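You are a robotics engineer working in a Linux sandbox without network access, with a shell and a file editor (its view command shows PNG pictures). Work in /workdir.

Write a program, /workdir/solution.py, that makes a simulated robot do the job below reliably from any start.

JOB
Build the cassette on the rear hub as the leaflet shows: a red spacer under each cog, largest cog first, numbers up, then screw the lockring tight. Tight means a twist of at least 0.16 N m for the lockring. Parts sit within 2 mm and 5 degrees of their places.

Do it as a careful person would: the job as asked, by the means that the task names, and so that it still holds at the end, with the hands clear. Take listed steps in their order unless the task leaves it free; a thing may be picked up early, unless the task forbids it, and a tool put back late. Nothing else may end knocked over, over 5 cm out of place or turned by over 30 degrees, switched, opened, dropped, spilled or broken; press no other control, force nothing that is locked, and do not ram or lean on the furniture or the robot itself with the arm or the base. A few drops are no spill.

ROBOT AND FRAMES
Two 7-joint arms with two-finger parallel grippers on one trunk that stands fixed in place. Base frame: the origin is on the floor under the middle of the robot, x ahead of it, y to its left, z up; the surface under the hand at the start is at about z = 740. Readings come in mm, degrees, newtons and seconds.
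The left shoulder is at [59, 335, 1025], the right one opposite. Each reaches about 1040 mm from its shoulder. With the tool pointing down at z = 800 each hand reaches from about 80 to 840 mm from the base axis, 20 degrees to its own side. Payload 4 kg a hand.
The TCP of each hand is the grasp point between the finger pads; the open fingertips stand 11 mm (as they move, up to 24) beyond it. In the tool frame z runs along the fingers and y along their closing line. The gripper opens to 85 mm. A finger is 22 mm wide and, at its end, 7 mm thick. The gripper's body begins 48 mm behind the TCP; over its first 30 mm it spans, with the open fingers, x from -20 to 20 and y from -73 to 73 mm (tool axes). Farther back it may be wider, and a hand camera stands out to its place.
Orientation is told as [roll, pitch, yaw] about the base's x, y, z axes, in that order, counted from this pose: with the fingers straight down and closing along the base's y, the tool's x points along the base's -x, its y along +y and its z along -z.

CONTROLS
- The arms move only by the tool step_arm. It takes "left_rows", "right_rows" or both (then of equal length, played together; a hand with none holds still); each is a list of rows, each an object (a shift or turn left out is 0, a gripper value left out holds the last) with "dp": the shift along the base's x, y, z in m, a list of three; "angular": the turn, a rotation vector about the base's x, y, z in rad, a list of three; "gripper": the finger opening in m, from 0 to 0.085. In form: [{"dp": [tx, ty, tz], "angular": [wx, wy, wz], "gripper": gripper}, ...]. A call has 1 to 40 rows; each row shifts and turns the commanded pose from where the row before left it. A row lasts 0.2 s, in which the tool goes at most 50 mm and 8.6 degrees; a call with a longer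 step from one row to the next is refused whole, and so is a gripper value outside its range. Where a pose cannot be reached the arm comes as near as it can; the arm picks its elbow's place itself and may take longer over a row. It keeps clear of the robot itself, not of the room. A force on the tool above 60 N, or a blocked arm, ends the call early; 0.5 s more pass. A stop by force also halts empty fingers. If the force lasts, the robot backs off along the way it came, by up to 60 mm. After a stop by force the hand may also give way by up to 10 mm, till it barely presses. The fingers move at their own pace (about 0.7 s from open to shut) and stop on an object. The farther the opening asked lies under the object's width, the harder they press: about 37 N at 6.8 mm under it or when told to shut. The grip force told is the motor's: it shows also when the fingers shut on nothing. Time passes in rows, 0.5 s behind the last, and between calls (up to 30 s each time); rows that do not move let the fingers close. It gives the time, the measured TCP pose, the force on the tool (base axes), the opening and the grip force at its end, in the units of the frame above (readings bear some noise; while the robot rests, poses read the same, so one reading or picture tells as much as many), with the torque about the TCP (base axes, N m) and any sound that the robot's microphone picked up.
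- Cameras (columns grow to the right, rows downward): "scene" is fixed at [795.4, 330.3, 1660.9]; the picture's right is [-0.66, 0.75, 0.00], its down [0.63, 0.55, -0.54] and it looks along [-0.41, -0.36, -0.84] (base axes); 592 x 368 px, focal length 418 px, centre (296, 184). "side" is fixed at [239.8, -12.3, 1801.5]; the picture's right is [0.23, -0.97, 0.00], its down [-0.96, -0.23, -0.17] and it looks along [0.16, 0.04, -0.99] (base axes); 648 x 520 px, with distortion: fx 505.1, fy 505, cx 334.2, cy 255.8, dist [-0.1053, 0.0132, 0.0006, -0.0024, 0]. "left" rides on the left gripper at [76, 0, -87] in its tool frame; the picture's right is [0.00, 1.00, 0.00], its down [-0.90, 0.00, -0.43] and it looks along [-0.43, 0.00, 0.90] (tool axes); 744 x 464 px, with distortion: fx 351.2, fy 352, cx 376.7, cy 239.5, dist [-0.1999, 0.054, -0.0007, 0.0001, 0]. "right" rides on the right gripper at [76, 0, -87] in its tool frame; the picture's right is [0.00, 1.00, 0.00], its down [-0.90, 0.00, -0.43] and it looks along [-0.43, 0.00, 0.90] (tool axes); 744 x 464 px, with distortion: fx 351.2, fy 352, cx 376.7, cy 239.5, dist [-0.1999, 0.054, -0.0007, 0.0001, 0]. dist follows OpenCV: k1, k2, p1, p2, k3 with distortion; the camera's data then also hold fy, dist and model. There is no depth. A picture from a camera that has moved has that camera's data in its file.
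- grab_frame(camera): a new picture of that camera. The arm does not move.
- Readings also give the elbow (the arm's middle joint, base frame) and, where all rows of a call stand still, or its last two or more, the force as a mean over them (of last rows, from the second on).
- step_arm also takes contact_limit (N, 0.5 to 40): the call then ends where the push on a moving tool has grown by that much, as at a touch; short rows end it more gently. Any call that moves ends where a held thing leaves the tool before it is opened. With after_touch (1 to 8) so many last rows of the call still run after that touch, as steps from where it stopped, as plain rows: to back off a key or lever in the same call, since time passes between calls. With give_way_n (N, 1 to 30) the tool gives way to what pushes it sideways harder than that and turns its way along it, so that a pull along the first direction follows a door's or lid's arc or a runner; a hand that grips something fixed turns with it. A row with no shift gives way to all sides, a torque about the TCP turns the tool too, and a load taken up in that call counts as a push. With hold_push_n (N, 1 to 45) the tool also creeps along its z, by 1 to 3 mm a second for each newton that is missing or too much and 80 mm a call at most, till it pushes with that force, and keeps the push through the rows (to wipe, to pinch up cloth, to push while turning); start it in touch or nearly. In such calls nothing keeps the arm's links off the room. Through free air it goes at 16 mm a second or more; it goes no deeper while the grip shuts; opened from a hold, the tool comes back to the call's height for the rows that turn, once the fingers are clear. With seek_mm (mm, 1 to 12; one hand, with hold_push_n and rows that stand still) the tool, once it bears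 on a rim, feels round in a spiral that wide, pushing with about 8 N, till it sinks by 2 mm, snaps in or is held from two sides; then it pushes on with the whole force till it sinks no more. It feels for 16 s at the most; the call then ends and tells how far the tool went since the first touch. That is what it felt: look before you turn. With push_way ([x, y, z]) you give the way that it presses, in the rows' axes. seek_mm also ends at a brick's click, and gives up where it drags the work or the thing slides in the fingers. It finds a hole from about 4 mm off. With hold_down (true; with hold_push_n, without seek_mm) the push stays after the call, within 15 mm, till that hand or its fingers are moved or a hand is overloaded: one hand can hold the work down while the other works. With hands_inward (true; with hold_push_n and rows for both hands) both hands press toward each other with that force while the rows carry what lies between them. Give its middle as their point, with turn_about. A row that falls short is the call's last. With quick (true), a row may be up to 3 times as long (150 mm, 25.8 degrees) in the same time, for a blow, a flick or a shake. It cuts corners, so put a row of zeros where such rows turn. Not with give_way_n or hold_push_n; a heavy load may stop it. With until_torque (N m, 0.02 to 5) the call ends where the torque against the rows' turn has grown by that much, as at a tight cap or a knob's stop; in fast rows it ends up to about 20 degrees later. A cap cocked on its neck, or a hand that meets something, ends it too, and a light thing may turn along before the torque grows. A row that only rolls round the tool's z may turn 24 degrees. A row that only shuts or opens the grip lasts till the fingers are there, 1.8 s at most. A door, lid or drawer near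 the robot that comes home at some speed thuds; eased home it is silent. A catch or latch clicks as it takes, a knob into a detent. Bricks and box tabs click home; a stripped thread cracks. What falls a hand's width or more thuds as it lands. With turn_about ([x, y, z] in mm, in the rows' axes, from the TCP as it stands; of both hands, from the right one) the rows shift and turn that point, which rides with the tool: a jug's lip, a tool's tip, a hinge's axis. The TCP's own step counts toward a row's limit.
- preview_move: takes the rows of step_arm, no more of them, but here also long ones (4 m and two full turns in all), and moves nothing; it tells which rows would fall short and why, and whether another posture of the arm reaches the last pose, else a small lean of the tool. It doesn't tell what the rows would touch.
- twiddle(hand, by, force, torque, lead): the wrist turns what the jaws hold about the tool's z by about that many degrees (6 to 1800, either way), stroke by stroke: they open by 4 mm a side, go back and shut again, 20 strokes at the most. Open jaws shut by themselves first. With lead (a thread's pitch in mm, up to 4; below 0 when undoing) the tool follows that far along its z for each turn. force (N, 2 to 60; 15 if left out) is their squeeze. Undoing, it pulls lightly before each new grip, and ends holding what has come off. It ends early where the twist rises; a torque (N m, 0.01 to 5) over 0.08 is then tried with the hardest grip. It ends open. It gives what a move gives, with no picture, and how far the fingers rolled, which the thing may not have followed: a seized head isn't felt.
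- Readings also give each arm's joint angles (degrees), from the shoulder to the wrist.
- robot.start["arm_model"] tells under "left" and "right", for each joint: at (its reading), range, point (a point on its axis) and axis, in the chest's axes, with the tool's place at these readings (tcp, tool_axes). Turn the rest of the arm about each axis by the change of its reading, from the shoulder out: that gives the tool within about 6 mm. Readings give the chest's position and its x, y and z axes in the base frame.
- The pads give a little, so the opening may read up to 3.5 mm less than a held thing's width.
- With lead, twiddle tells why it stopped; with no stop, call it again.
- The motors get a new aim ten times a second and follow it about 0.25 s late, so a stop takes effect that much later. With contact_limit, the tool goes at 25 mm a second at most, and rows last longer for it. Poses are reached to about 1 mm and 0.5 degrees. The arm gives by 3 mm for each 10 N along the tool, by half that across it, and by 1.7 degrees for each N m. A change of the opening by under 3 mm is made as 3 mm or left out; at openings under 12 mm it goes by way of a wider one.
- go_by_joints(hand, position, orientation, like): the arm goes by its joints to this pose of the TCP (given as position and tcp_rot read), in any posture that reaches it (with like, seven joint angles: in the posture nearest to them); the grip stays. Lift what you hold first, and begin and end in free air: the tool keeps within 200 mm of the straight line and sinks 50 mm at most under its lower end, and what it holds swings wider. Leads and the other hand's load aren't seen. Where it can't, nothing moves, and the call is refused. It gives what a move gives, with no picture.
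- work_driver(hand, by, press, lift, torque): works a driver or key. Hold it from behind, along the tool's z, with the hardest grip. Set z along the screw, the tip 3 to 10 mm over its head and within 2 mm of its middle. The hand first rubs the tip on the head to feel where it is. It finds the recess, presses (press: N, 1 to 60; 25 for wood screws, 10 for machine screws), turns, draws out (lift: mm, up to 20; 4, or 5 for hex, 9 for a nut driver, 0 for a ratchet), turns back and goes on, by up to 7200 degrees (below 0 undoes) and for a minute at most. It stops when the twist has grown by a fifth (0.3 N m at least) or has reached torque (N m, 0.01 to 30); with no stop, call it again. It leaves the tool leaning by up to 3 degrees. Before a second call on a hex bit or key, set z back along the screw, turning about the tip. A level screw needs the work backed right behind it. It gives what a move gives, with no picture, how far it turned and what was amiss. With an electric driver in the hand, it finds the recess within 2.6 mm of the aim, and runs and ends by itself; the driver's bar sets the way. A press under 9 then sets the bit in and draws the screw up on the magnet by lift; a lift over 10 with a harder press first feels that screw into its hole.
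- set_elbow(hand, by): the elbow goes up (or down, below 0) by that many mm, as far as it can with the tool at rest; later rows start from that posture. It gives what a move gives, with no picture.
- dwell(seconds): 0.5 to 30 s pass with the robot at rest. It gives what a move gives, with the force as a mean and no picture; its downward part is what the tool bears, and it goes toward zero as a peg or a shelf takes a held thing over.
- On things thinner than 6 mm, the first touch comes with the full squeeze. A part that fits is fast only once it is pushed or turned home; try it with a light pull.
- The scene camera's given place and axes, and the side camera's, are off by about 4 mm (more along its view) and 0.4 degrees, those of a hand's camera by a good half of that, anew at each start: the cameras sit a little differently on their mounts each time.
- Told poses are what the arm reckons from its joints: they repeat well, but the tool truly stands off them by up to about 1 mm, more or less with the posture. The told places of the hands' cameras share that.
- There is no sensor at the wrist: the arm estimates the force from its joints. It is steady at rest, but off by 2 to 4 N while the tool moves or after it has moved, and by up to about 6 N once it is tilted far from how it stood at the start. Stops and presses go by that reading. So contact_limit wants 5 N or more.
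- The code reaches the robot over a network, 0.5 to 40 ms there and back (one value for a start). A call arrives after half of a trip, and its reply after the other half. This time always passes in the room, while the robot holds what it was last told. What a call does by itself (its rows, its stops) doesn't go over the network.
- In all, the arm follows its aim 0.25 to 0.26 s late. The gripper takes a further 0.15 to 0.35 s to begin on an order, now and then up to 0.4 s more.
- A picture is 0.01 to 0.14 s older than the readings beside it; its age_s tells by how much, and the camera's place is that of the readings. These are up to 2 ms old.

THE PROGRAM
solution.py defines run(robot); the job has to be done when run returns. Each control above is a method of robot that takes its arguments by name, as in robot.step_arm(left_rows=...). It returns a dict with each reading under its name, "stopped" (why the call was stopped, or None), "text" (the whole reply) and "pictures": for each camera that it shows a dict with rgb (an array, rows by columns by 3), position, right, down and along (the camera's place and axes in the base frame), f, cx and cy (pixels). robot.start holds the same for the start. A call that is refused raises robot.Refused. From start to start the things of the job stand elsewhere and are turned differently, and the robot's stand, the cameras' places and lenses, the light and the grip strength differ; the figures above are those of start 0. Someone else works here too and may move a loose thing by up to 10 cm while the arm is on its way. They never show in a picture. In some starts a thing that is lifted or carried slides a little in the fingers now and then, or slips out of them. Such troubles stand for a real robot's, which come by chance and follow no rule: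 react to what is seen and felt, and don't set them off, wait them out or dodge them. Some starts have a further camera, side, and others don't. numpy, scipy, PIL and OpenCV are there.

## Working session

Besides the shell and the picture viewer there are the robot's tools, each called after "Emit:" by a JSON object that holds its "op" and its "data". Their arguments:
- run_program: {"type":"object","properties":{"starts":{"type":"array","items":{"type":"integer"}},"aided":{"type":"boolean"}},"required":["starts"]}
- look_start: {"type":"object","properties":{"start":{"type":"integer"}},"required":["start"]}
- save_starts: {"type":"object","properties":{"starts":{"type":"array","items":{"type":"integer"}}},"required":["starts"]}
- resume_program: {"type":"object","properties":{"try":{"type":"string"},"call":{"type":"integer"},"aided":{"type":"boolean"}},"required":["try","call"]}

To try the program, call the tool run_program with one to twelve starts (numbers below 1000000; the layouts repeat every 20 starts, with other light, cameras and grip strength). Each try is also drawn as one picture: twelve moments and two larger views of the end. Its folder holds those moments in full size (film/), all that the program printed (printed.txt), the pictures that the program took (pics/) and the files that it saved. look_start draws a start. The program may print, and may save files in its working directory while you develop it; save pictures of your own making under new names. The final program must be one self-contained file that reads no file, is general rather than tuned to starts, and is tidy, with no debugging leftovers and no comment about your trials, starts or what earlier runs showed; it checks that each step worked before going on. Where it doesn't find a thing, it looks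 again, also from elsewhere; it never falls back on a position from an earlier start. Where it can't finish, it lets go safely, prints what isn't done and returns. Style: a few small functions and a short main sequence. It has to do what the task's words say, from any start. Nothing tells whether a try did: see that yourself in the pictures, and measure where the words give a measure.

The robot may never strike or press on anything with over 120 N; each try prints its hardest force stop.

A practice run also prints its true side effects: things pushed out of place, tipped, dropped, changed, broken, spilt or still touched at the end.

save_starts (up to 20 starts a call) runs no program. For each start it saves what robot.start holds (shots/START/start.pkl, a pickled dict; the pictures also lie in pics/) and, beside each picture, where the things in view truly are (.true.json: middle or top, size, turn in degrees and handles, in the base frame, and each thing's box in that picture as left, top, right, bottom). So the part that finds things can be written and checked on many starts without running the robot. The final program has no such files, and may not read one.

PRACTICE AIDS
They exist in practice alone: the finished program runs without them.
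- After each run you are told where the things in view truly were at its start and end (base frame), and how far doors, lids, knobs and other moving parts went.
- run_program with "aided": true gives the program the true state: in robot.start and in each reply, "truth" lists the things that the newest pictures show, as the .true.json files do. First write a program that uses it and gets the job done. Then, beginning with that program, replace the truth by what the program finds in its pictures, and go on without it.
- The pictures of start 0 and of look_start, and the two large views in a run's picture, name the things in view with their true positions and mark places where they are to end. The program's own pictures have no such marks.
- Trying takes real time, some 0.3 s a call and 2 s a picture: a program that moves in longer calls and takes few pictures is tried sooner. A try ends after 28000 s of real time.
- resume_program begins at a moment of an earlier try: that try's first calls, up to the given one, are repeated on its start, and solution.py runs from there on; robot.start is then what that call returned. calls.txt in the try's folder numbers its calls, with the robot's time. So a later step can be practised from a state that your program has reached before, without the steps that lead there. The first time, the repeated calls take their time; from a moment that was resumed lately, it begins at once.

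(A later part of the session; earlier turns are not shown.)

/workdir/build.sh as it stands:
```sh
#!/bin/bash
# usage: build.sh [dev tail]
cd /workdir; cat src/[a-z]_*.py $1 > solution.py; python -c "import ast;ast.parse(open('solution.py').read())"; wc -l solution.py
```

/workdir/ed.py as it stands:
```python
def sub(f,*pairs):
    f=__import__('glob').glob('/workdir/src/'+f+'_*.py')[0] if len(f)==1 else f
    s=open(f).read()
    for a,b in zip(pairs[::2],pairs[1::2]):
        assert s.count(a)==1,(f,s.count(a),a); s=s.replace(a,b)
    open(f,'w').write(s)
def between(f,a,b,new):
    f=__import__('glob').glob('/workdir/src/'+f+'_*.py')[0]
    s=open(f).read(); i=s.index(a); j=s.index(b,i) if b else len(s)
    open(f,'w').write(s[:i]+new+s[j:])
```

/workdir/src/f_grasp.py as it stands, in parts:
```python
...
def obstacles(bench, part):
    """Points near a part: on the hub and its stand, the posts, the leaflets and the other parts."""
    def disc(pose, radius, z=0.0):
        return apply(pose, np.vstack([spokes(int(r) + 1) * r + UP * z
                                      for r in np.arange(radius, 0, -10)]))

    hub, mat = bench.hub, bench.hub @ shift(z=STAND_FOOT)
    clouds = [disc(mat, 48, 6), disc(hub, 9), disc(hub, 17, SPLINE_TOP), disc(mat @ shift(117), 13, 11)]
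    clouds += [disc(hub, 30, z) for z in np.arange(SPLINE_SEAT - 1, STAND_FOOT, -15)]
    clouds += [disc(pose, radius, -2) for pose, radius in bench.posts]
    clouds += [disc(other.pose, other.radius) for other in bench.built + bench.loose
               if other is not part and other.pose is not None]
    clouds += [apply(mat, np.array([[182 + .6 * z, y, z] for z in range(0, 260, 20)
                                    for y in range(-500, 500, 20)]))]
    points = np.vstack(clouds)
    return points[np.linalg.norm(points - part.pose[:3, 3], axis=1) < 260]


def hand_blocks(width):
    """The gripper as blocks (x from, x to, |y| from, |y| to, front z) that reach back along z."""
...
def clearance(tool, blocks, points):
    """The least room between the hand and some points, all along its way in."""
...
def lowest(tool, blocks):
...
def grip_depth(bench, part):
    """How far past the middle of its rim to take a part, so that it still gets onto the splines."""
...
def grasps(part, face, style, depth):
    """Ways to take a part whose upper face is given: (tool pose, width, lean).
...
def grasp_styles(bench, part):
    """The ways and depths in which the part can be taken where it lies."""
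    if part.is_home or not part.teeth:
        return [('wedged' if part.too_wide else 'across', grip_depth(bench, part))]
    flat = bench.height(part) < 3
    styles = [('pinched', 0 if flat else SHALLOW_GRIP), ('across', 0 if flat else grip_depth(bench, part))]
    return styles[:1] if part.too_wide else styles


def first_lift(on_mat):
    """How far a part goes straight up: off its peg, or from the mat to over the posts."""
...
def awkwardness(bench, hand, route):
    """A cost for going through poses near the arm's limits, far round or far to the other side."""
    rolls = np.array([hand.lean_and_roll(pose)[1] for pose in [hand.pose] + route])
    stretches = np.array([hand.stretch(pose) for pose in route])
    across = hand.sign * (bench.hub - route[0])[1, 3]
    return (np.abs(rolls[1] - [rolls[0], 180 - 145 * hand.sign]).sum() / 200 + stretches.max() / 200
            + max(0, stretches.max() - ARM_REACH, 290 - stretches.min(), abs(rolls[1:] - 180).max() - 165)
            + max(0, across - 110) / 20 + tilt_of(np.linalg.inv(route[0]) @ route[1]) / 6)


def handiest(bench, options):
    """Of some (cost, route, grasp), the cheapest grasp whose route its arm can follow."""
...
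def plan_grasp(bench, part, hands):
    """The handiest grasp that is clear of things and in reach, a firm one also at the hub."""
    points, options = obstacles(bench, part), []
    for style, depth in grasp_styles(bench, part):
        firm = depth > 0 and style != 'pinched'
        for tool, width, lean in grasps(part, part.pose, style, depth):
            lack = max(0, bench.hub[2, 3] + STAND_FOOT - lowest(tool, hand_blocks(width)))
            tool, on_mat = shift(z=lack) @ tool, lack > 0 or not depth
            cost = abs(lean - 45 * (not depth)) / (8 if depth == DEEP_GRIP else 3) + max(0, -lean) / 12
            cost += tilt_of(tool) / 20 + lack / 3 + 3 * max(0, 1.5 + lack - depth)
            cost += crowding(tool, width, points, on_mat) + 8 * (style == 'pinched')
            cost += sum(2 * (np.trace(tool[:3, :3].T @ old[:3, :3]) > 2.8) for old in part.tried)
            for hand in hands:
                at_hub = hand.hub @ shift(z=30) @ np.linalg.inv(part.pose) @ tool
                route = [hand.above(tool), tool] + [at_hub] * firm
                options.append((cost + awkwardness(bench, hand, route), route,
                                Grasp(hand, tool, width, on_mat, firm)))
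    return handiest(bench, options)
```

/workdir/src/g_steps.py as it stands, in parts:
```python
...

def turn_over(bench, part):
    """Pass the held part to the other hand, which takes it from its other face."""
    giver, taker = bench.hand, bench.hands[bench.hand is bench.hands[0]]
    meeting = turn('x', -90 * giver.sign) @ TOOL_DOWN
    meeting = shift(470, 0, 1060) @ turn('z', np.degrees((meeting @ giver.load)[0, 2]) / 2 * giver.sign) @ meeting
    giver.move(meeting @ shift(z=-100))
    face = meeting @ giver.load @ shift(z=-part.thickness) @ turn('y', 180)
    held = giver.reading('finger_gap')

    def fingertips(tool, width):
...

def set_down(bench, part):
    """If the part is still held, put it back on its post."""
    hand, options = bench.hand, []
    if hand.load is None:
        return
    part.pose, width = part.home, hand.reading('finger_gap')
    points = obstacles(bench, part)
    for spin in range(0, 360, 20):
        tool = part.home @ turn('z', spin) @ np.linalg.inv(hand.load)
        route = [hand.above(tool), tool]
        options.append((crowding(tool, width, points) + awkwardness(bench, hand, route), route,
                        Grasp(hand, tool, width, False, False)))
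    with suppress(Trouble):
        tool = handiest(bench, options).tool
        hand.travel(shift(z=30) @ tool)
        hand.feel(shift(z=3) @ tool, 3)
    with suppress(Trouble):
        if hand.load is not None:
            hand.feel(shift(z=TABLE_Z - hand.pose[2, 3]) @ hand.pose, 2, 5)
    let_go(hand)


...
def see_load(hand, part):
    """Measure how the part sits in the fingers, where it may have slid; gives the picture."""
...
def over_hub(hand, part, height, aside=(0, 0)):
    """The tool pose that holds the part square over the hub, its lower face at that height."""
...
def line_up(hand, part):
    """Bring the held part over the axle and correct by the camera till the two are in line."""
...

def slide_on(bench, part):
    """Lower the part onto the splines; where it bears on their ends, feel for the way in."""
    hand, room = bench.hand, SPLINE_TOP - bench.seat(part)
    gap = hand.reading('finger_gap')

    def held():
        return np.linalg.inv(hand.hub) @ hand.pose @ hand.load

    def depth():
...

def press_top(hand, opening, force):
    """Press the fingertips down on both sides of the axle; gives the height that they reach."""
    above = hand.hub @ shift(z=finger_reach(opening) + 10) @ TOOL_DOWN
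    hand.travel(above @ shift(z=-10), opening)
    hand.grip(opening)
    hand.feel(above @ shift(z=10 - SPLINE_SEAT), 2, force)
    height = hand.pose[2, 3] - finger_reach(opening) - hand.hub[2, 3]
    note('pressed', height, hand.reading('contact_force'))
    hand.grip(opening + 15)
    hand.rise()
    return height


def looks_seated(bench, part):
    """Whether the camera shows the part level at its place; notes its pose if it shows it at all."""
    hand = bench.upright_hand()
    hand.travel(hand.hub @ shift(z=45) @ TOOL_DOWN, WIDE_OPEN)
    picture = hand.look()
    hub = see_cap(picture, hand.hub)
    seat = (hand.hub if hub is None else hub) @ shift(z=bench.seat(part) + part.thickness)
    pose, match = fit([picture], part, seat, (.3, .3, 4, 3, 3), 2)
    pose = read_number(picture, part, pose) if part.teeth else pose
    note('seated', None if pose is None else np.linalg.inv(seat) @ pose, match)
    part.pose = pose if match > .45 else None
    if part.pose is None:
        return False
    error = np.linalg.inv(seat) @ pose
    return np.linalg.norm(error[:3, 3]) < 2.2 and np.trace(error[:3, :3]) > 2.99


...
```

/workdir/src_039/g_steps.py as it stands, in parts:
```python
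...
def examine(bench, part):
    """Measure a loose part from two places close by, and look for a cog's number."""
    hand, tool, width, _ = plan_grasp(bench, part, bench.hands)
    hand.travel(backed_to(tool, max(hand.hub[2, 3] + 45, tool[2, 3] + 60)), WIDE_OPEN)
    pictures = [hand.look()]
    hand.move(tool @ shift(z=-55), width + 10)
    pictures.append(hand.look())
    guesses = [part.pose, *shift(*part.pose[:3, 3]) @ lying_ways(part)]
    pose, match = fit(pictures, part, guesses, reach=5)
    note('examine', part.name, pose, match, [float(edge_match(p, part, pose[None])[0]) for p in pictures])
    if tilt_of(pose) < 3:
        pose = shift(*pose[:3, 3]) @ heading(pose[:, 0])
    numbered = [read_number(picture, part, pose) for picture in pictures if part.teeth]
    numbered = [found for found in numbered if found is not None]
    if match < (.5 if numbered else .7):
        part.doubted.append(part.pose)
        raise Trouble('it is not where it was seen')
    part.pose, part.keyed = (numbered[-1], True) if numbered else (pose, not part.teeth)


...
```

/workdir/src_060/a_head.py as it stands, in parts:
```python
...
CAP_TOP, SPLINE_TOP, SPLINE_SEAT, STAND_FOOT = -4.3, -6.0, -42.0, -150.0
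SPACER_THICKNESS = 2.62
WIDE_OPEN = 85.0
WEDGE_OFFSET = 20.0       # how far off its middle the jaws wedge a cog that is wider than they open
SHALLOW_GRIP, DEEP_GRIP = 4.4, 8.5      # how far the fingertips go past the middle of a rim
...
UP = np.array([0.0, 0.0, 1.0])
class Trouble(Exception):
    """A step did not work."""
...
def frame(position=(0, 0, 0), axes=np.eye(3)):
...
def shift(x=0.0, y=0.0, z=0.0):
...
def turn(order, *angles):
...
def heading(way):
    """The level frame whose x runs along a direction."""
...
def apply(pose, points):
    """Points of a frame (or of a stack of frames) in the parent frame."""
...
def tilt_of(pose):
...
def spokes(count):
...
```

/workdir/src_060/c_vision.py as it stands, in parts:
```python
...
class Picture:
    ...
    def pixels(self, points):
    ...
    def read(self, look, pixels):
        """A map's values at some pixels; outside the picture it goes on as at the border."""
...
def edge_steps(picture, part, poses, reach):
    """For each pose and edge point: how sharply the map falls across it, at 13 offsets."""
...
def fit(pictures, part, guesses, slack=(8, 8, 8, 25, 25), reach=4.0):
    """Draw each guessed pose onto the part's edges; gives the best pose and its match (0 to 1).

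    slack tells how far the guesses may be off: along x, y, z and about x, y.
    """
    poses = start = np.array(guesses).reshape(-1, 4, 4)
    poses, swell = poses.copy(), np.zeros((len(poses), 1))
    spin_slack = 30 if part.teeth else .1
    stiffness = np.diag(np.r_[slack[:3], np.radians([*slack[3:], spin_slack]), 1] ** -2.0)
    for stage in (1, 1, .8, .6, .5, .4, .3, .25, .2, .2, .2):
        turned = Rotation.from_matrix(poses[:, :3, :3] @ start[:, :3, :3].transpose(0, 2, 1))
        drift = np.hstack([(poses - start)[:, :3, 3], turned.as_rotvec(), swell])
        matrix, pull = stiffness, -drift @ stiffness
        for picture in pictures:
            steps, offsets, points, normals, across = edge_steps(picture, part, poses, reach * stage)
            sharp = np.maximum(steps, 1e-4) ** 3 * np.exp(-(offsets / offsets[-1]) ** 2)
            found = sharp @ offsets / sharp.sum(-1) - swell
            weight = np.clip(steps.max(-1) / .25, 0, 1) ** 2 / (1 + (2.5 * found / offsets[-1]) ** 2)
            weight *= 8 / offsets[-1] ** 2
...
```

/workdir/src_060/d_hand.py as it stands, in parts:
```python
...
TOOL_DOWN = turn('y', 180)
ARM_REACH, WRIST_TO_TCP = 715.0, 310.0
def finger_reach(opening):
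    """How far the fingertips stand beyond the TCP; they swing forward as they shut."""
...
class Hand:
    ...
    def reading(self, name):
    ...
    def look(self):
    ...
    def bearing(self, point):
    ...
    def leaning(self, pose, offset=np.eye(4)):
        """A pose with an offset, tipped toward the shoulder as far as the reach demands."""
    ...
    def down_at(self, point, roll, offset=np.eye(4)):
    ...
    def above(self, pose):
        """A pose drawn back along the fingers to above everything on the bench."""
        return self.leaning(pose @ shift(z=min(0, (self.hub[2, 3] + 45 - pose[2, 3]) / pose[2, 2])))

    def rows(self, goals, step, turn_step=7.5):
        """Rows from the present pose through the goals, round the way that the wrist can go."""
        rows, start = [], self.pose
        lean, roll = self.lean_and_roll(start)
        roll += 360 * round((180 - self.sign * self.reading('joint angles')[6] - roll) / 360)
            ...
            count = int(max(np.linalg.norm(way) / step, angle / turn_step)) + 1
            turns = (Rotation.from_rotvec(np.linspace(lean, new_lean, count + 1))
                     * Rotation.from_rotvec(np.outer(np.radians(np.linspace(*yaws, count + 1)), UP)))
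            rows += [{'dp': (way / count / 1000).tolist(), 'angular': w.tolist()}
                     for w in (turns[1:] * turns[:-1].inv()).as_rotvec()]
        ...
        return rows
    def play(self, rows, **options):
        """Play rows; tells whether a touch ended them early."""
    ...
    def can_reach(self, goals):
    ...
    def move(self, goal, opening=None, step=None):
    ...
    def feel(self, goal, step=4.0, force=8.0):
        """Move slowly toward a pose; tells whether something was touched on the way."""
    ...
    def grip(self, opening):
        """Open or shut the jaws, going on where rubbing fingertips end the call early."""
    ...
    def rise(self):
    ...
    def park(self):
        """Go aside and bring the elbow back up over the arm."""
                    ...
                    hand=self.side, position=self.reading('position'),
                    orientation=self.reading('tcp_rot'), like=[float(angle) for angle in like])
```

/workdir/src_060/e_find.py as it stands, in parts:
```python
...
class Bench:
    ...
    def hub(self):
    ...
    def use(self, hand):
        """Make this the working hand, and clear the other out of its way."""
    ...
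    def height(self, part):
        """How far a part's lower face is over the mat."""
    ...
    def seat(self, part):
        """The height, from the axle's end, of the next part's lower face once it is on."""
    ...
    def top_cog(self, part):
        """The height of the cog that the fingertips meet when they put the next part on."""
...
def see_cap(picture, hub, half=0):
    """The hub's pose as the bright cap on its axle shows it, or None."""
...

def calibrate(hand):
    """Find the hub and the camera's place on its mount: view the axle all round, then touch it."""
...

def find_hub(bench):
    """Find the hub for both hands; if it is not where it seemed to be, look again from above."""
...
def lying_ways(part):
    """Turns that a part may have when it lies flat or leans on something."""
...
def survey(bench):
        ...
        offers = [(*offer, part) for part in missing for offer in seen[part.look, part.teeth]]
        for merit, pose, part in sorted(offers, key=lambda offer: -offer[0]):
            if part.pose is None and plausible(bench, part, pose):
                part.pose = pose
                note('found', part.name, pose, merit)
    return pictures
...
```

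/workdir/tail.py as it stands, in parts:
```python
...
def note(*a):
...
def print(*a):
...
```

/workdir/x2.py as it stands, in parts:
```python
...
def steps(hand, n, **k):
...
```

View /workdir/runs/060_start402/film.png

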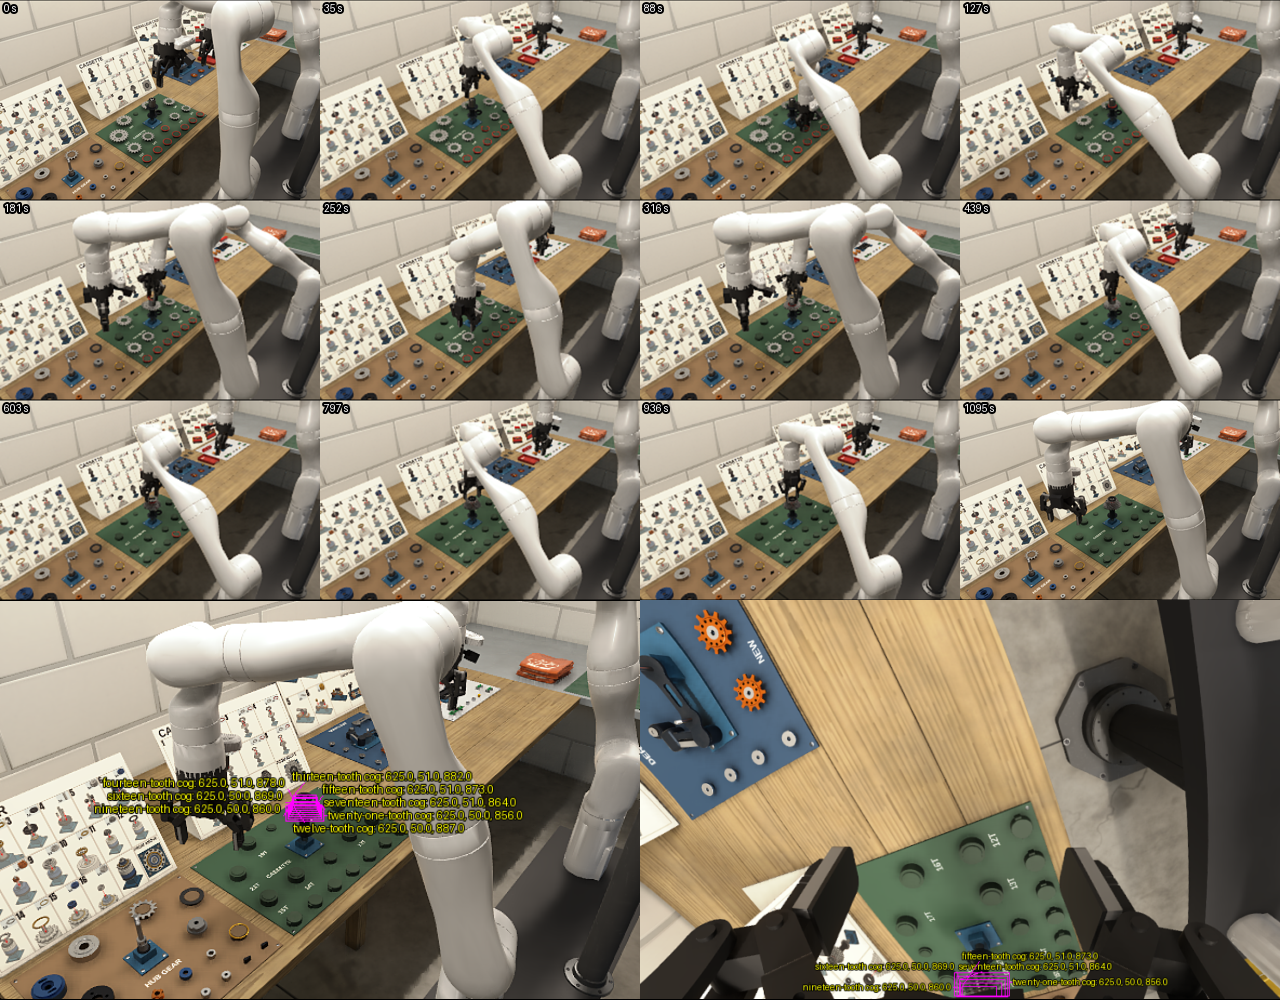

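```bash
cd /workdir && cat > final.sh <<'EOF'
#!/bin/bash
# the program without its notes
cd /workdir; cat src/[a-z]_*.py | grep -v -E '^\s*note\(' > ${1:-solution.py}
python -c "import ast;ast.parse(open('${1:-solution.py}').read())"; wc -l ${1:-solution.py}; grep -n 'note\b' ${1:-solution.py}
EOF
chmod +x final.sh; ./final.sh /tmp/f.py; awk 'length>100{print FILENAME": "FNR": "length": "$0}' /tmp/f.py | cut -c10-; python -m pyflakes /tmp/f.py; python -m pycodestyle --version; python -m pylint --version
```

```text
1106 /tmp/f.py
: 222: 101:             steps, offsets, points, normals, across = edge_steps(picture, part, poses, reach * stage)
: 225: 101:             weight = np.clip(steps.max(-1) / .25, 0, 1) ** 2 / (1 + (2.5 * found / offsets[-1]) ** 2)
: 321: 102:         return self.leaning(shift(*point) @ turn('z', roll + self.bearing(point)) @ TOOL_DOWN, offset)
: 341: 101:                      * Rotation.from_rotvec(np.outer(np.radians(np.linspace(*yaws, count + 1)), UP)))
: 416: 101:                 like = [-self.sign * self.bearing(place), 20, 0, 80, 0, 80, self.sign * (180 - roll)]
: 613: 107:     places = sorted((part.pose for part in spacers), key=lambda pose: np.hypot(*(pose - bench.hub)[:2, 3]))
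: 643: 104:     clouds = [disc(mat, 48, 6), disc(hub, 9), disc(hub, 17, SPLINE_TOP), disc(mat @ shift(117), 13, 11)]
: 679: 104:     return np.clip(SPLINE_TOP - 4.5 - bench.top_cog(part) + part.thickness / 2, SHALLOW_GRIP, DEEP_GRIP)
: 686: 103:     With no depth to reach into, as at a cog that lies flat, the hand leans and its pads' corners bite.
: 688: 107:     count, place, width = part.teeth or 18, shift(WEDGE_OFFSET * (style == 'wedged')), 2 * part.radius - .3
: 694: 105:     for spin, lean in product(np.arange(count) * 360 / count, leans[:5] if style == 'wedged' else leans):
: 707: 107:     styles = [('pinched', 0 if flat else SHALLOW_GRIP), ('across', 0 if flat else grip_depth(bench, part))]
: 718: 105:     room = min(clearance(pose, hand_blocks(width), points) for pose in (tool, first_lift(on_mat) @ tool))
: 728: 106:             + max(0, stretches.max() - ARM_REACH, 290 - stretches.min(), abs(rolls[1:] - 180).max() - 165)
: 736: 108:         if not any(old.hand is grasp.hand and old.tool[:3, 2] @ grasp.tool[:3, 2] > .99 for old in refused):
: 751: 103:             cost = abs(lean - 45 * (not depth)) / (8 if depth == DEEP_GRIP else 3) + max(0, -lean) / 12
: 774: 105:     pose, match = fit(pictures, part, [part.pose, *shift(*part.pose[:3, 3]) @ lying_ways(part)], reach=5)
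: 842: 114:     meeting = shift(470, 0, 1060) @ turn('z', np.degrees((meeting @ giver.load)[0, 2]) / 2 * giver.sign) @ meeting
: 848: 116:         return apply(tool, np.array(list(product((-9, 9), (-width / 2 - 4, width / 2 + 4), [finger_reach(width)]))))
: 852: 101:         apart = np.linalg.norm(fingertips(tool, width)[:, None] - fingertips(meeting, held), axis=-1)
: 1004: 101:     """Whether the camera shows the part level at its place; notes its pose if it shows it at all."""
python3.13: No module named pyflakes
python3.13: No module named pycodestyle
python3.13: No module named pylint
```

```bash
cd /workdir && awk '$1>=876 && $1<=916' runs/060_start414/joints.txt | cut -c1-220 | head -40; grep -n -i -E "crack|thud|click" runs/060_start*/calls.txt | head; head -c 1500 runs/060_start414/calls.txt
```

```text
  878 twidd l [430, 381, 1054] J [-26, 11, -22, 94, 4, 76, 136] E [125, 369, 1439] r [475, 1, 911] J [48, 37, 17, 81, -11, 64, -83] E [233, -144, 1361] the twist at the wrist rose to the torque asked for
  879 step_ l [430, 381, 1054] J [-26, 11, -22, 94, 4, 76, 136] E [125, 369, 1439] r [475, 0, 940] J [48, 35, 17, 79, -11, 68, -84] E [225, -152, 1368] 
  886 step_ l [430, 381, 1054] J [-26, 11, -22, 94, 4, 76, 136] E [125, 369, 1439] r [475, 0, 935] J [16, 41, -41, 77, 27, 71, 121] E [325, -259, 1344] 
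  887 step_ l [430, 381, 1054] J [-26, 11, -22, 94, 4, 76, 136] E [125, 369, 1439] r [475, 1, 936] J [16, 41, -41, 77, 27, 71, 121] E [325, -259, 1344] 
  890 step_ l [430, 381, 1054] J [-26, 11, -22, 94, 4, 76, 136] E [125, 369, 1439] r [475, 0, 917] J [16, 42, -40, 79, 28, 69, 121] E [332, -257, 1338] stopped in row 12 (right hand): the force on the tool changed by as 
  892 step_ l [430, 381, 1054] J [-26, 11, -22, 94, 4, 76, 136] E [125, 369, 1439] r [475, 0, 917] J [16, 42, -40, 79, 28, 69, 121] E [332, -257, 1338] 
  893 step_ l [430, 381, 1054] J [-26, 11, -22, 94, 4, 76, 136] E [125, 369, 1439] r [474, 0, 939] J [16, 41, -41, 77, 27, 72, 122] E [325, -260, 1344] 
  897 step_ l [430, 381, 1054] J [-26, 11, -22, 94, 4, 76, 136] E [125, 369, 1439] r [474, 3, 939] J [35, 35, -7, 78, 4, 67, -3] E [263, -197, 1369] 
  898 step_ l [430, 381, 1054] J [-26, 11, -22, 94, 4, 76, 136] E [125, 369, 1439] r [475, 1, 921] J [35, 36, -6, 79, 4, 65, -3] E [267, -192, 1364] 
  900 step_ l [430, 381, 1054] J [-26, 11, -22, 94, 4, 76, 136] E [125, 369, 1439] r [475, 2, 912] J [35, 37, -6, 80, 4, 64, -3] E [271, -190, 1361] 
  901 step_ l [430, 381, 1054] J [-26, 11, -22, 94, 4, 76, 136] E [125, 369, 1439] r [476, 2, 913] J [34, 37, -7, 80, 4, 64, -2] E [272, -193, 1362] 
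  903 step_ l [430, 381, 1054] J [-26, 11, -22, 94, 4, 76, 136] E [125, 369, 1439] r [477, 2, 918] J [35, 37, -6, 79, 4, 64, -5] E [268, -191, 1363] stopped in row 2 (right hand): the held thing left the tool; the comman
  904 step_ l [430, 381, 1054] J [-26, 11, -22, 94, 4, 76, 136] E [125, 369, 1439] r [477, 2, 918] J [35, 36, -5, 79, 3, 64, -8] E [267, -190, 1363] 
  904 step_ l [430, 381, 1054] J [-26, 11, -22, 94, 4, 76, 136] E [125, 369, 1439] r [477, 2, 918] J [36, 36, -4, 79, 3, 64, -10] E [266, -188, 1363] 
  905 step_ l [430, 381, 1054] J [-26, 11, -22, 94, 4, 76, 136] E [125, 369, 1439] r [477, 2, 918] J [36, 36, -4, 79, 2, 64, -13] E [265, -187, 1363] 
  906 step_ l [430, 381, 1054] J [-26, 11, -22, 94, 4, 76, 136] E [125, 369, 1439] r [477, 3, 918] J [37, 36, -3, 79, 2, 64, -16] E [263, -185, 1364] 
  907 step_ l [430, 381, 1054] J [-26, 11, -22, 94, 4, 76, 136] E [125, 369, 1439] r [477, 2, 918] J [37, 36, -2, 79, 1, 64, -18] E [262, -184, 1364] 
  908 step_ l [430, 381, 1054] J [-26, 11, -22, 94, 4, 76, 136] E [125, 369, 1439] r [477, 2, 918] J [38, 36, -1, 79, 1, 64, -21] E [261, -182, 1364] 
  909 step_ l [430, 381, 1054] J [-26, 11, -22, 94, 4, 76, 136] E [125, 369, 1439] r [477, 3, 918] J [38, 36, 0, 80, 0, 64, -24] E [260, -181, 1364] 
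  910 step_ l [430, 381, 1054] J [-26, 11, -22, 94, 4, 76, 136] E [125, 369, 1439] r [477, 3, 918] J [38, 36, 0, 80, 0, 64, -26] E [258, -179, 1364] 
  911 step_ l [430, 381, 1054] J [-26, 11, -22, 94, 4, 76, 136] E [125, 369, 1439] r [477, 2, 918] J [39, 36, 1, 80, -1, 64, -29] E [257, -178, 1364] 
  912 step_ l [430, 381, 1054] J [-26, 11, -22, 94, 4, 76, 136] E [125, 369, 1439] r [477, 2, 918] J [39, 36, 2, 80, -1, 64, -31] E [256, -177, 1364] 
  913 step_ l [430, 381, 1054] J [-26, 11, -22, 94, 4, 76, 136] E [125, 369, 1439] r [477, 3, 918] J [40, 36, 2, 80, -2, 64, -34] E [255, -175, 1364] 
  914 step_ l [430, 381, 1054] J [-26, 11, -22, 94, 4, 76, 136] E [125, 369, 1439] r [478, 2, 918] J [40, 36, 2, 80, -2, 64, -34] E [255, -175, 1364] 
  915 step_ l [430, 381, 1054] J [-26, 11, -22, 94, 4, 76, 136] E [125, 369, 1439] r [477, 2, 918] J [40, 36, 3, 80, -2, 64, -37] E [254, -174, 1364] 
  916 step_ l [430, 381, 1054] J [-26, 11, -22, 94, 4, 76, 136] E [125, 369, 1439] r [478, 2, 918] J [41, 36, 4, 80, -3, 64, -39] E [253, -172, 1364] 
1 2.3 s step_arm
2 5.6 s go_by_joints
3 7.5 s step_arm
4 7.5 s grab_frame
5 8.8 s step_arm
6 8.8 s grab_frame
7 10.0 s step_arm
8 10.0 s grab_frame
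9 14.5 s step_arm
10 14.5 s grab_frame
11 15.9 s step_arm
12 15.9 s grab_frame
13 20.5 s step_arm
14 20.5 s grab_frame
15 22.5 s step_arm
16 23.4 s step_arm
17 27.4 s step_arm
18 28.3 s step_arm
19 30.8 s step_arm
20 33.9 s go_by_joints
21 36.6 s step_arm
22 36.6 s grab_frame
23 37.7 s step_arm
24 37.7 s grab_frame
25 38.9 s step_arm
26 38.9 s grab_frame
27 43.4 s step_arm
28 43.4 s grab_frame
29 44.8 s step_arm
30 44.8 s grab_frame
31 49.4 s step_arm
32 49.4 s grab_frame
33 51.7 s step_arm
34 52.6 s step_arm
35 57.2 s step_arm
36 58.1 s step_arm
37 66.4 s step_arm
38 66.4 s grab_frame
39 83.3 s step_arm
40 91.8 s step_arm
41 93.3 s step_arm
42 93.3 s grab_frame
43 98.3 s step_arm
44 100.9 s go_by_joints
45 100.9 s preview_move
46 103.8 s step_arm
47 103.8 s grab_frame
48 105.1 s step_arm
49 106.4 s step_arm
50 106.4 s grab_frame
51 106.6 s preview_move
52 107.9 s step_arm
53 109.4 s step_arm
54 110.7 s step_arm
55 113.4 s step_arm
56 114.5 s step_arm
57 116.0 s step_arm
58 117.3 s step_arm
59 119.4 s step_arm
60 120.9 s step_arm
61 122.6 s step_arm
62 122.6 s grab_frame
63 123.8 s step_arm
64 124.5 s step_arm
65 125.2 s step_arm
66 127.5 s step_arm
67 131.0 s step_arm
68 132.5 s step_arm
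69 133.6 s step_arm
70 134.7 s step_arm
71 136.1 s step_arm
72 136.1 s grab_frame
73 139.0 s step_arm
74 139.0 s preview_move
75 141.0 s step_ar
```

```bash
cd /workdir && cp -r src src_061 && cat > e.py <<'EOF'
from ed import *
sub('c', '''            steps, offsets, points, normals, across = edge_steps(picture, part, poses, reach * stage)
''', '''            steps, offsets, points, normals, across = edge_steps(picture, part, poses, span)
''',
'''    for stage in (1, 1, .8, .6, .5, .4, .3, .25, .2, .2, .2):
''','''    for span in reach * np.array([1, 1, .8, .6, .5, .4, .3, .25, .2, .2, .2]):
''',
'''            weight = np.clip(steps.max(-1) / .25, 0, 1) ** 2 / (1 + (2.5 * found / offsets[-1]) ** 2)
            weight *= 8 / offsets[-1] ** 2
''','''            weight = 8 * np.clip(steps.max(-1) / .25, 0, 1) ** 2
            weight = weight / (offsets[-1] ** 2 + (2.5 * found) ** 2)
''')
sub('d', '''        return self.leaning(shift(*point) @ turn('z', roll + self.bearing(point)) @ TOOL_DOWN, offset)
''','''        upright = shift(*point) @ turn('z', roll + self.bearing(point)) @ TOOL_DOWN
        return self.leaning(upright, offset)
''',
'''        return self.leaning(pose @ shift(z=min(0, (self.hub[2, 3] + 45 - pose[2, 3]) / pose[2, 2])))
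''','''        climb = max(0, self.hub[2, 3] + 45 - pose[2, 3])
        return self.leaning(pose @ shift(z=-climb / max(-pose[2, 2], .3)))
''',
'''            turns = (Rotation.from_rotvec(np.linspace(lean, new_lean, count + 1))
                     * Rotation.from_rotvec(np.outer(np.radians(np.linspace(*yaws, count + 1)), UP)))
''','''            leans = Rotation.from_rotvec(np.linspace(lean, new_lean, count + 1))
            spins = Rotation.from_rotvec(np.outer(np.radians(np.linspace(*yaws, count + 1)), UP))
            turns = leans * spins
''',
'''                like = [-self.sign * self.bearing(place), 20, 0, 80, 0, 80, self.sign * (180 - roll)]
''','''                first, last = -self.sign * self.bearing(place), self.sign * (180 - roll)
''',
'''                    orientation=self.reading('tcp_rot'), like=[float(angle) for angle in like])
''','''                    orientation=self.reading('tcp_rot'),
                    like=[float(angle) for angle in (first, 20, 0, 80, 0, 80, last)])
''')
sub('e', '''    places = sorted((part.pose for part in spacers), key=lambda pose: np.hypot(*(pose - bench.hub)[:2, 3]))
''','''    places = sorted((part.pose for part in spacers),
                    key=lambda pose: np.hypot(*(pose - bench.hub)[:2, 3]))
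''')
sub('f', '''    clouds = [disc(mat, 48, 6), disc(hub, 9), disc(hub, 17, SPLINE_TOP), disc(mat @ shift(117), 13, 11)]
''','''    clouds = [disc(mat, 48, 6), disc(hub, 9), disc(hub, 17, SPLINE_TOP)]
''',
'''    clouds += [disc(pose, radius, -2) for pose, radius in bench.posts]
''','''    clouds += [disc(pose, radius, -2) for pose, radius in bench.posts]
    clouds += [disc(mat @ shift(LOCKRING_POST), 13, 11)]
''',
'''[[182 + .6 * z, y, z] for z in range(0, 260, 20)''','''[[LEAFLET_FOOT + .6 * z, y, z] for z in range(0, 260, 20)''',
'''    return np.clip(SPLINE_TOP - 4.5 - bench.top_cog(part) + part.thickness / 2, SHALLOW_GRIP, DEEP_GRIP)
''','''    room = SPLINE_TOP - 4.5 - bench.top_cog(part) + part.thickness / 2
    return np.clip(room, SHALLOW_GRIP, DEEP_GRIP)
''',
'''    With no depth to reach into, as at a cog that lies flat, the hand leans and its pads' corners bite.
    """
    count, place, width = part.teeth or 18, shift(WEDGE_OFFSET * (style == 'wedged')), 2 * part.radius - .3
    leans, corner = ((0, -10, 10, -20, 20, -30, 30), 0) if depth else ((45, 30), 9.8)
    if style == 'pinched':
''','''    With no depth to reach into, as at a cog that lies flat, the corners of leaning pads bite.
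    """
    count, place, width = part.teeth or 18, np.eye(4), 2 * part.radius - .3
    leans, corner = ((0, -10, 10, -20, 20, -30, 30), 0) if depth else ((45, 30), 9.8)
    if style == 'wedged':
        place, leans = shift(WEDGE_OFFSET), leans[:5]
    if style == 'pinched':
''',
'''product(np.arange(count) * 360 / count, leans[:5] if style == 'wedged' else leans):''','''product(np.arange(count) * 360 / count, leans):''',
'''    if part.is_home or not part.teeth:
        return [('wedged' if part.too_wide else 'across', grip_depth(bench, part))]
    flat = bench.height(part) < 3
    styles = [('pinched', 0 if flat else SHALLOW_GRIP), ('across', 0 if flat else grip_depth(bench, part))]
''','''    depth = grip_depth(bench, part)
    if part.is_home or not part.teeth:
        return [('wedged' if part.too_wide else 'across', depth)]
    flat = bench.height(part) < 3
    styles = [('pinched', 0 if flat else SHALLOW_GRIP), ('across', 0 if flat else depth)]
''',
'''    room = min(clearance(pose, hand_blocks(width), points) for pose in (tool, first_lift(on_mat) @ tool))
''','''    blocks, lifted = hand_blocks(width), first_lift(on_mat) @ tool
    room = min(clearance(tool, blocks, points), clearance(lifted, blocks, points))
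''',
'''    return (np.abs(rolls[1] - [rolls[0], 180 - 145 * hand.sign]).sum() / 200 + stretches.max() / 200
            + max(0, stretches.max() - ARM_REACH, 290 - stretches.min(), abs(rolls[1:] - 180).max() - 165)
            + max(0, across - 110) / 20 + tilt_of(np.linalg.inv(route[0]) @ route[1]) / 6)
''','''    beyond = stretches.max() - ARM_REACH, 290 - stretches.min(), abs(rolls[1:] - 180).max() - 165
    return (np.abs(rolls[1] - [rolls[0], 180 - 145 * hand.sign]).sum() / 200 + stretches.max() / 200
            + max(0, *beyond) + max(0, across - 110) / 20
            + tilt_of(np.linalg.inv(route[0]) @ route[1]) / 6)
''',
'''        if not any(old.hand is grasp.hand and old.tool[:3, 2] @ grasp.tool[:3, 2] > .99 for old in refused):
            if bench.use(grasp.hand).can_reach(route):
                note('plan', grasp.hand.side, grasp.tool @ TOOL_DOWN, 'width', grasp.width, 'firm', grasp.firm, 'cost', _)
                return grasp
            refused.append(grasp)
''','''        fingers = grasp.tool[:3, 2]
        if any(old.hand is grasp.hand and old.tool[:3, 2] @ fingers > .99 for old in refused):
            continue
        if bench.use(grasp.hand).can_reach(route):
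            note('plan', grasp.hand.side, grasp.tool @ TOOL_DOWN, 'width', grasp.width, 'firm', grasp.firm, 'cost', _)
            return grasp
        refused.append(grasp)
''',
'''            cost = abs(lean - 45 * (not depth)) / (8 if depth == DEEP_GRIP else 3) + max(0, -lean) / 12
            cost += tilt_of(tool) / 20 + lack / 3 + 3 * max(0, 1.5 + lack - depth)
''','''            cost = abs(lean - 45 * (not depth)) / (8 if depth == DEEP_GRIP else 3)
            cost += max(0, -lean) / 12 + tilt_of(tool) / 20
            cost += lack / 3 + 3 * max(0, 1.5 + lack - depth)
''',
'''    return handiest(bench, options)
''','''    return handiest(bench, options)

''')
sub('a', '''SPACER_THICKNESS = 2.62
''','''# How far behind the hub, in the kit's frame, the lockring's post and the leaflet stand.
LOCKRING_POST, LEAFLET_FOOT = 117.0, 182.0
SPACER_THICKNESS = 2.62
''')
sub('g', '''    pose, match = fit(pictures, part, [part.pose, *shift(*part.pose[:3, 3]) @ lying_ways(part)], reach=5)
''','''    guesses = [part.pose, *shift(*part.pose[:3, 3]) @ lying_ways(part)]
    pose, match = fit(pictures, part, guesses, reach=5)
''',
'''    meeting = shift(470, 0, 1060) @ turn('z', np.degrees((meeting @ giver.load)[0, 2]) / 2 * giver.sign) @ meeting
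''','''    askew = np.degrees((meeting @ giver.load)[0, 2]) * giver.sign
    meeting = shift(470, 0, 1060) @ turn('z', askew / 2) @ meeting
''',
'''        return apply(tool, np.array(list(product((-9, 9), (-width / 2 - 4, width / 2 + 4), [finger_reach(width)]))))
''','''        corners = product((-9, 9), (-width / 2 - 4, width / 2 + 4), [finger_reach(width)])
        return apply(tool, np.array(list(corners)))
''',
'''        apart = np.linalg.norm(fingertips(tool, width)[:, None] - fingertips(meeting, held), axis=-1)
        return (min(apart.min(), 35) - abs(lean - 8) / 4
''','''        apart = fingertips(tool, width)[:, None] - fingertips(meeting, held)
        return (min(np.linalg.norm(apart, axis=-1).min(), 35) - abs(lean - 8) / 4
''',
'''"""Whether the camera shows the part level at its place; notes its pose if it shows it at all."""''',
'''"""Whether the camera shows the part level at its place; keeps its pose if it shows at all."""''')
EOF
python e.py && ./final.sh /tmp/f.py; awk 'length>100{print FNR": "length": "$0}' /tmp/f.py; cat > unused.py <<'EOF'
import ast,sys,collections
t=ast.parse(open(sys.argv[1]).read())
loads=collections.Counter(n.id for n in ast.walk(t) if isinstance(n,ast.Name) and isinstance(n.ctx,ast.Load))
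attrs=collections.Counter(n.attr for n in ast.walk(t) if isinstance(n,ast.Attribute) and isinstance(n.ctx,ast.Load))
for n in ast.walk(t):
    if isinstance(n,(ast.FunctionDef,ast.ClassDef)) and not loads[n.name] and not attrs[n.name] and not n.name.startswith('__'): print('unused def',n.name)
    if isinstance(n,ast.Attribute) and isinstance(n.ctx,ast.Store) and not attrs[n.attr]: print('unused attr',n.attr)
    if isinstance(n,ast.FunctionDef):
        l={m.id for m in ast.walk(n) if isinstance(m,ast.Name) and isinstance(m.ctx,ast.Load)}
        for m in ast.walk(n):
            if isinstance(m,ast.Name) and isinstance(m.ctx,ast.Store) and m.id not in l and m.id!='_': print('unused var',n.name,m.id)
            if isinstance(m,ast.arg) and m.arg not in l: print('unused arg',n.name,m.arg)
        if n.end_lineno-n.lineno>28: print('long',n.name,n.end_lineno-n.lineno+1)
for n in t.body:
    if isinstance(n,ast.Assign):
        for m in ast.walk(n):
            if isinstance(m,ast.Name) and isinstance(m.ctx,ast.Store) and not loads[m.id]: print('unused const',m.id)
    if isinstance(n,(ast.Import,ast.ImportFrom)):
        for a in n.names:
            if not loads[a.asname or a.name]: print('unused import',a.name)
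EOF
python unused.py /tmp/f.py
```

```text
1127 /tmp/f.py
long fit 30
long calibrate 38
unused var survey merit
long turn_over 35
long slide_on 40
unused def run
```

```bash
cd /workdir && cat > e.py <<'EOF'
from ed import *
between('e', 'def calibrate(hand):', 'def find_hub(bench):', '''def view_axle(hand):
    """Pictures of the axle from all round, each with the pixel at the middle of its cap."""
    sights = []
    for roll, aside, height in ((40, 0, 110), (40, -60, 50), (40, 0, 40), (180, 0, 40),
                                (180, 30, 130), (320, 0, 40)):
        roll = 180 + (roll - 180) * hand.sign
        hand.move(hand.down_at(hand.hub[:3, 3], roll, shift(aside, 0, -height)), WIDE_OPEN)
        picture = hand.look()
        hub = see_cap(picture, hand.hub, 12 if sights else 45)
        if hub is not None:
            sights.append((picture, picture.pixels(hub[:3, 3] + UP * CAP_TOP)))
            hand.hub = hub
        elif not sights:
            break
    if len(sights) < 5:
        raise Trouble('the hub was not found')
    return sights


def adjust(hand, sights, *touched):
    """Make the hub's place and the camera's error agree with the sights and touched heights."""
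    def misfit(values):
        hand.mount_error = shift(*values[3:6]) @ turn('xyz', values[6:])
        errors = [values[3:6] / 2.5, values[6:] / .25, [(values[2] - z) / .1 for z in touched]]
        for picture, pixel in sights:
            picture.pose = picture.told @ hand.mount_error
            errors.append((picture.pixels(values[:3] + UP * CAP_TOP) - pixel) / .5)
        return np.concatenate(errors)

    found = least_squares(misfit, np.r_[hand.hub[:3, 3], np.zeros(6)]).x
    note('calibration', found, misfit(found)[6:])
    hand.hub[:3, 3] = found[:3]
    hand.mount_error = shift(*found[3:6]) @ turn('xyz', found[6:])


def calibrate(hand):
    """Find the hub and the camera's place on its mount: view the axle all round, then touch it."""
    sights = view_axle(hand)
    adjust(hand, sights)
    above = hand.down_at(hand.hub[:3, 3], 180 + 140 * hand.sign, shift(z=-finger_reach(0) - 12))
    hand.grip(0)
    hand.move(above)
    if not hand.feel(above @ shift(z=20), 1, 5):
        raise Trouble('the axle was not felt')
    adjust(hand, sights, (hand.pose @ shift(z=finger_reach(0)))[2, 3] - .08 * tilt_of(above))
    hand.rise()


''')
sub('e', '''        for merit, pose, part in sorted(offers, key=lambda offer: -offer[0]):''', '''        for _, pose, part in sorted(offers, key=lambda offer: -offer[0]):''',
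 "note('found', part.name, pose, merit)", "note('found', part.name, pose, _)")
between('g', 'def turn_over(bench, part):', 'def set_down(bench, part):', '''def receiving_grasp(bench, part, face, meeting):
    """The other hand's grasp of a part held out at the meeting pose, clear of the holding one."""
    giver = bench.hand

    def fingertips(tool, width):
        corners = product((-9, 9), (-width / 2 - 4, width / 2 + 4), [finger_reach(width)])
        return apply(tool, np.array(list(corners)))

    def merit(grasp):
        tool, width, lean = grasp
        apart = fingertips(tool, width)[:, None] - fingertips(meeting, giver.reading('finger_gap'))
        return (min(np.linalg.norm(apart, axis=-1).min(), 35) - abs(lean - 8) / 4
                + tool[:3, 0] @ [-2, 0, 3] + 30 * tool[1, 2] * giver.sign)

    how = ('pinched', SHALLOW_GRIP) if part.too_wide else ('across', grip_depth(bench, part))
    return max(grasps(part, face, *how), key=merit)


def turn_over(bench, part):
    """Pass the held part to the other hand, which takes it from its other face."""
    giver, taker = bench.hand, bench.hands[bench.hand is bench.hands[0]]
    meeting = turn('x', -90 * giver.sign) @ TOOL_DOWN
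    askew = np.degrees((meeting @ giver.load)[0, 2]) * giver.sign
    meeting = shift(470, 0, 1060) @ turn('z', askew / 2) @ meeting
    face = meeting @ giver.load @ shift(z=-part.thickness) @ turn('y', 180)
    tool, width, _ = receiving_grasp(bench, part, face, meeting)
    note('meeting', meeting, tool, face)
    giver.move(meeting @ shift(z=-100))
    taker.move(tool @ shift(z=-100), width + 12)
    giver.move(meeting)
    taker.move(tool @ shift(z=-30))
    taker.feel(tool, 2)
    taker.grip(width - 11)
    note('taken', taker.pose, giver.pose, taker.reading('finger_gap'), taker.reading('contact_force'))
    if abs(taker.reading('finger_gap') - width) < 3.5:
        taker.load, giver.load, bench.hand = np.linalg.inv(taker.pose) @ face, None, taker
    empty = giver if bench.hand is taker else taker
    empty.grip(empty.reading('finger_gap') + 12)
    empty.move(empty.pose @ shift(z=-100), step=20)
    empty.park()
    bench.hand.move(bench.hand.down_at(bench.hub[:3, 3] + UP * 90, 180 - 145 * bench.hand.sign))
    see_load(bench.hand, part)


''')
between('g', 'def slide_on(bench, part):', 'def press_top(', '''def held_pose(hand):
    """The held part's pose in the hub's frame."""
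    return np.linalg.inv(hand.hub) @ hand.pose @ hand.load


def depth_on(hand, part):
    """How far the held part's lower face is under the splines' ends."""
    return SPLINE_TOP + part.thickness - held_pose(hand)[2, 3]


def fingers_down(bench, part):
    """Whether the fingertips stand on the cogs that are on the hub already."""
    hand = bench.hand
    tips = lowest(hand.pose, hand_blocks(hand.reading('finger_gap')))
    return tips < hand.hub[2, 3] + bench.top_cog(part) + 1.2


def lower(bench, part, aside=(0, 0)):
    """Feel down with the held part, to a little way along the splines."""
    hand = bench.hand
    for height in (3.5, 2.3, 1.3):
        hand.feel(over_hub(hand, part, SPLINE_TOP + height, aside), 2, 6)
    note('aim', held_pose(hand))
    push = 12 if part.teeth and not part.too_wide else 8
    hand.feel(over_hub(hand, part, max(bench.seat(part) - 2.5, SPLINE_TOP - 7), aside), 1, push)


def is_on(bench, part):
    """Whether the held part has entered the splines, or will when it is let go."""
    hand = bench.hand
    note('depth', depth_on(hand, part), hand.reading('contact_force'), 'tips', fingers_down(bench, part))
    if depth_on(hand, part) < 5.5 or part.too_wide:
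        see_load(hand, part)
        note('seen', depth_on(hand, part), held_pose(hand))
    pose, depth = held_pose(hand), depth_on(hand, part)
    will_drop_on = fingers_down(bench, part) and np.hypot(*pose[:2, 3]) < 1.1
    return (depth > 1.3 or will_drop_on) and tilt_of(pose) < (4 if depth < 9 else 9)


def slide_on(bench, part):
    """Lower the part onto the splines; where it bears on their ends, feel for the way in."""
    hand, can_seek = bench.hand, part.teeth and not part.too_wide
    lower(bench, part)
    for aside in [(0, 0), *spokes(5)[[0, 2, 4, 1, 3], :2] * .8]:
        if part.look == 'dark' or is_on(bench, part):
            break
        if can_seek and tilt_of(held_pose(hand)) < 7 and not fingers_down(bench, part):
            hand.play([{}] * 2, hold_push_n=8, seek_mm=2, push_way=[0, 0, -1])
            note('sought', hand.reply['stopped'])
            if is_on(bench, part):
                break
        if tilt_of(held_pose(hand)) > 4:
            aside = -.7 * heading(held_pose(hand)[:, 2])[:2, 0]      # toward the side that caught
            line_up(hand, part)
        lower(bench, part, aside)
    if depth_on(hand, part) > 4.5:
        rest = SPLINE_TOP - bench.seat(part) - depth_on(hand, part)
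        hand.feel(shift(z=-max(rest, 0)) @ hand.pose, 2, 8)
    note('down', depth_on(hand, part), held_pose(hand))


''')
EOF
python e.py && ./final.sh /tmp/f.py; awk 'length>100{print FNR": "length": "$0}' /tmp/f.py; python unused.py /tmp/f.py; ./build.sh dev.py
```

```text
1153 /tmp/f.py
long fit 30
unused def run
1210 solution.py
```

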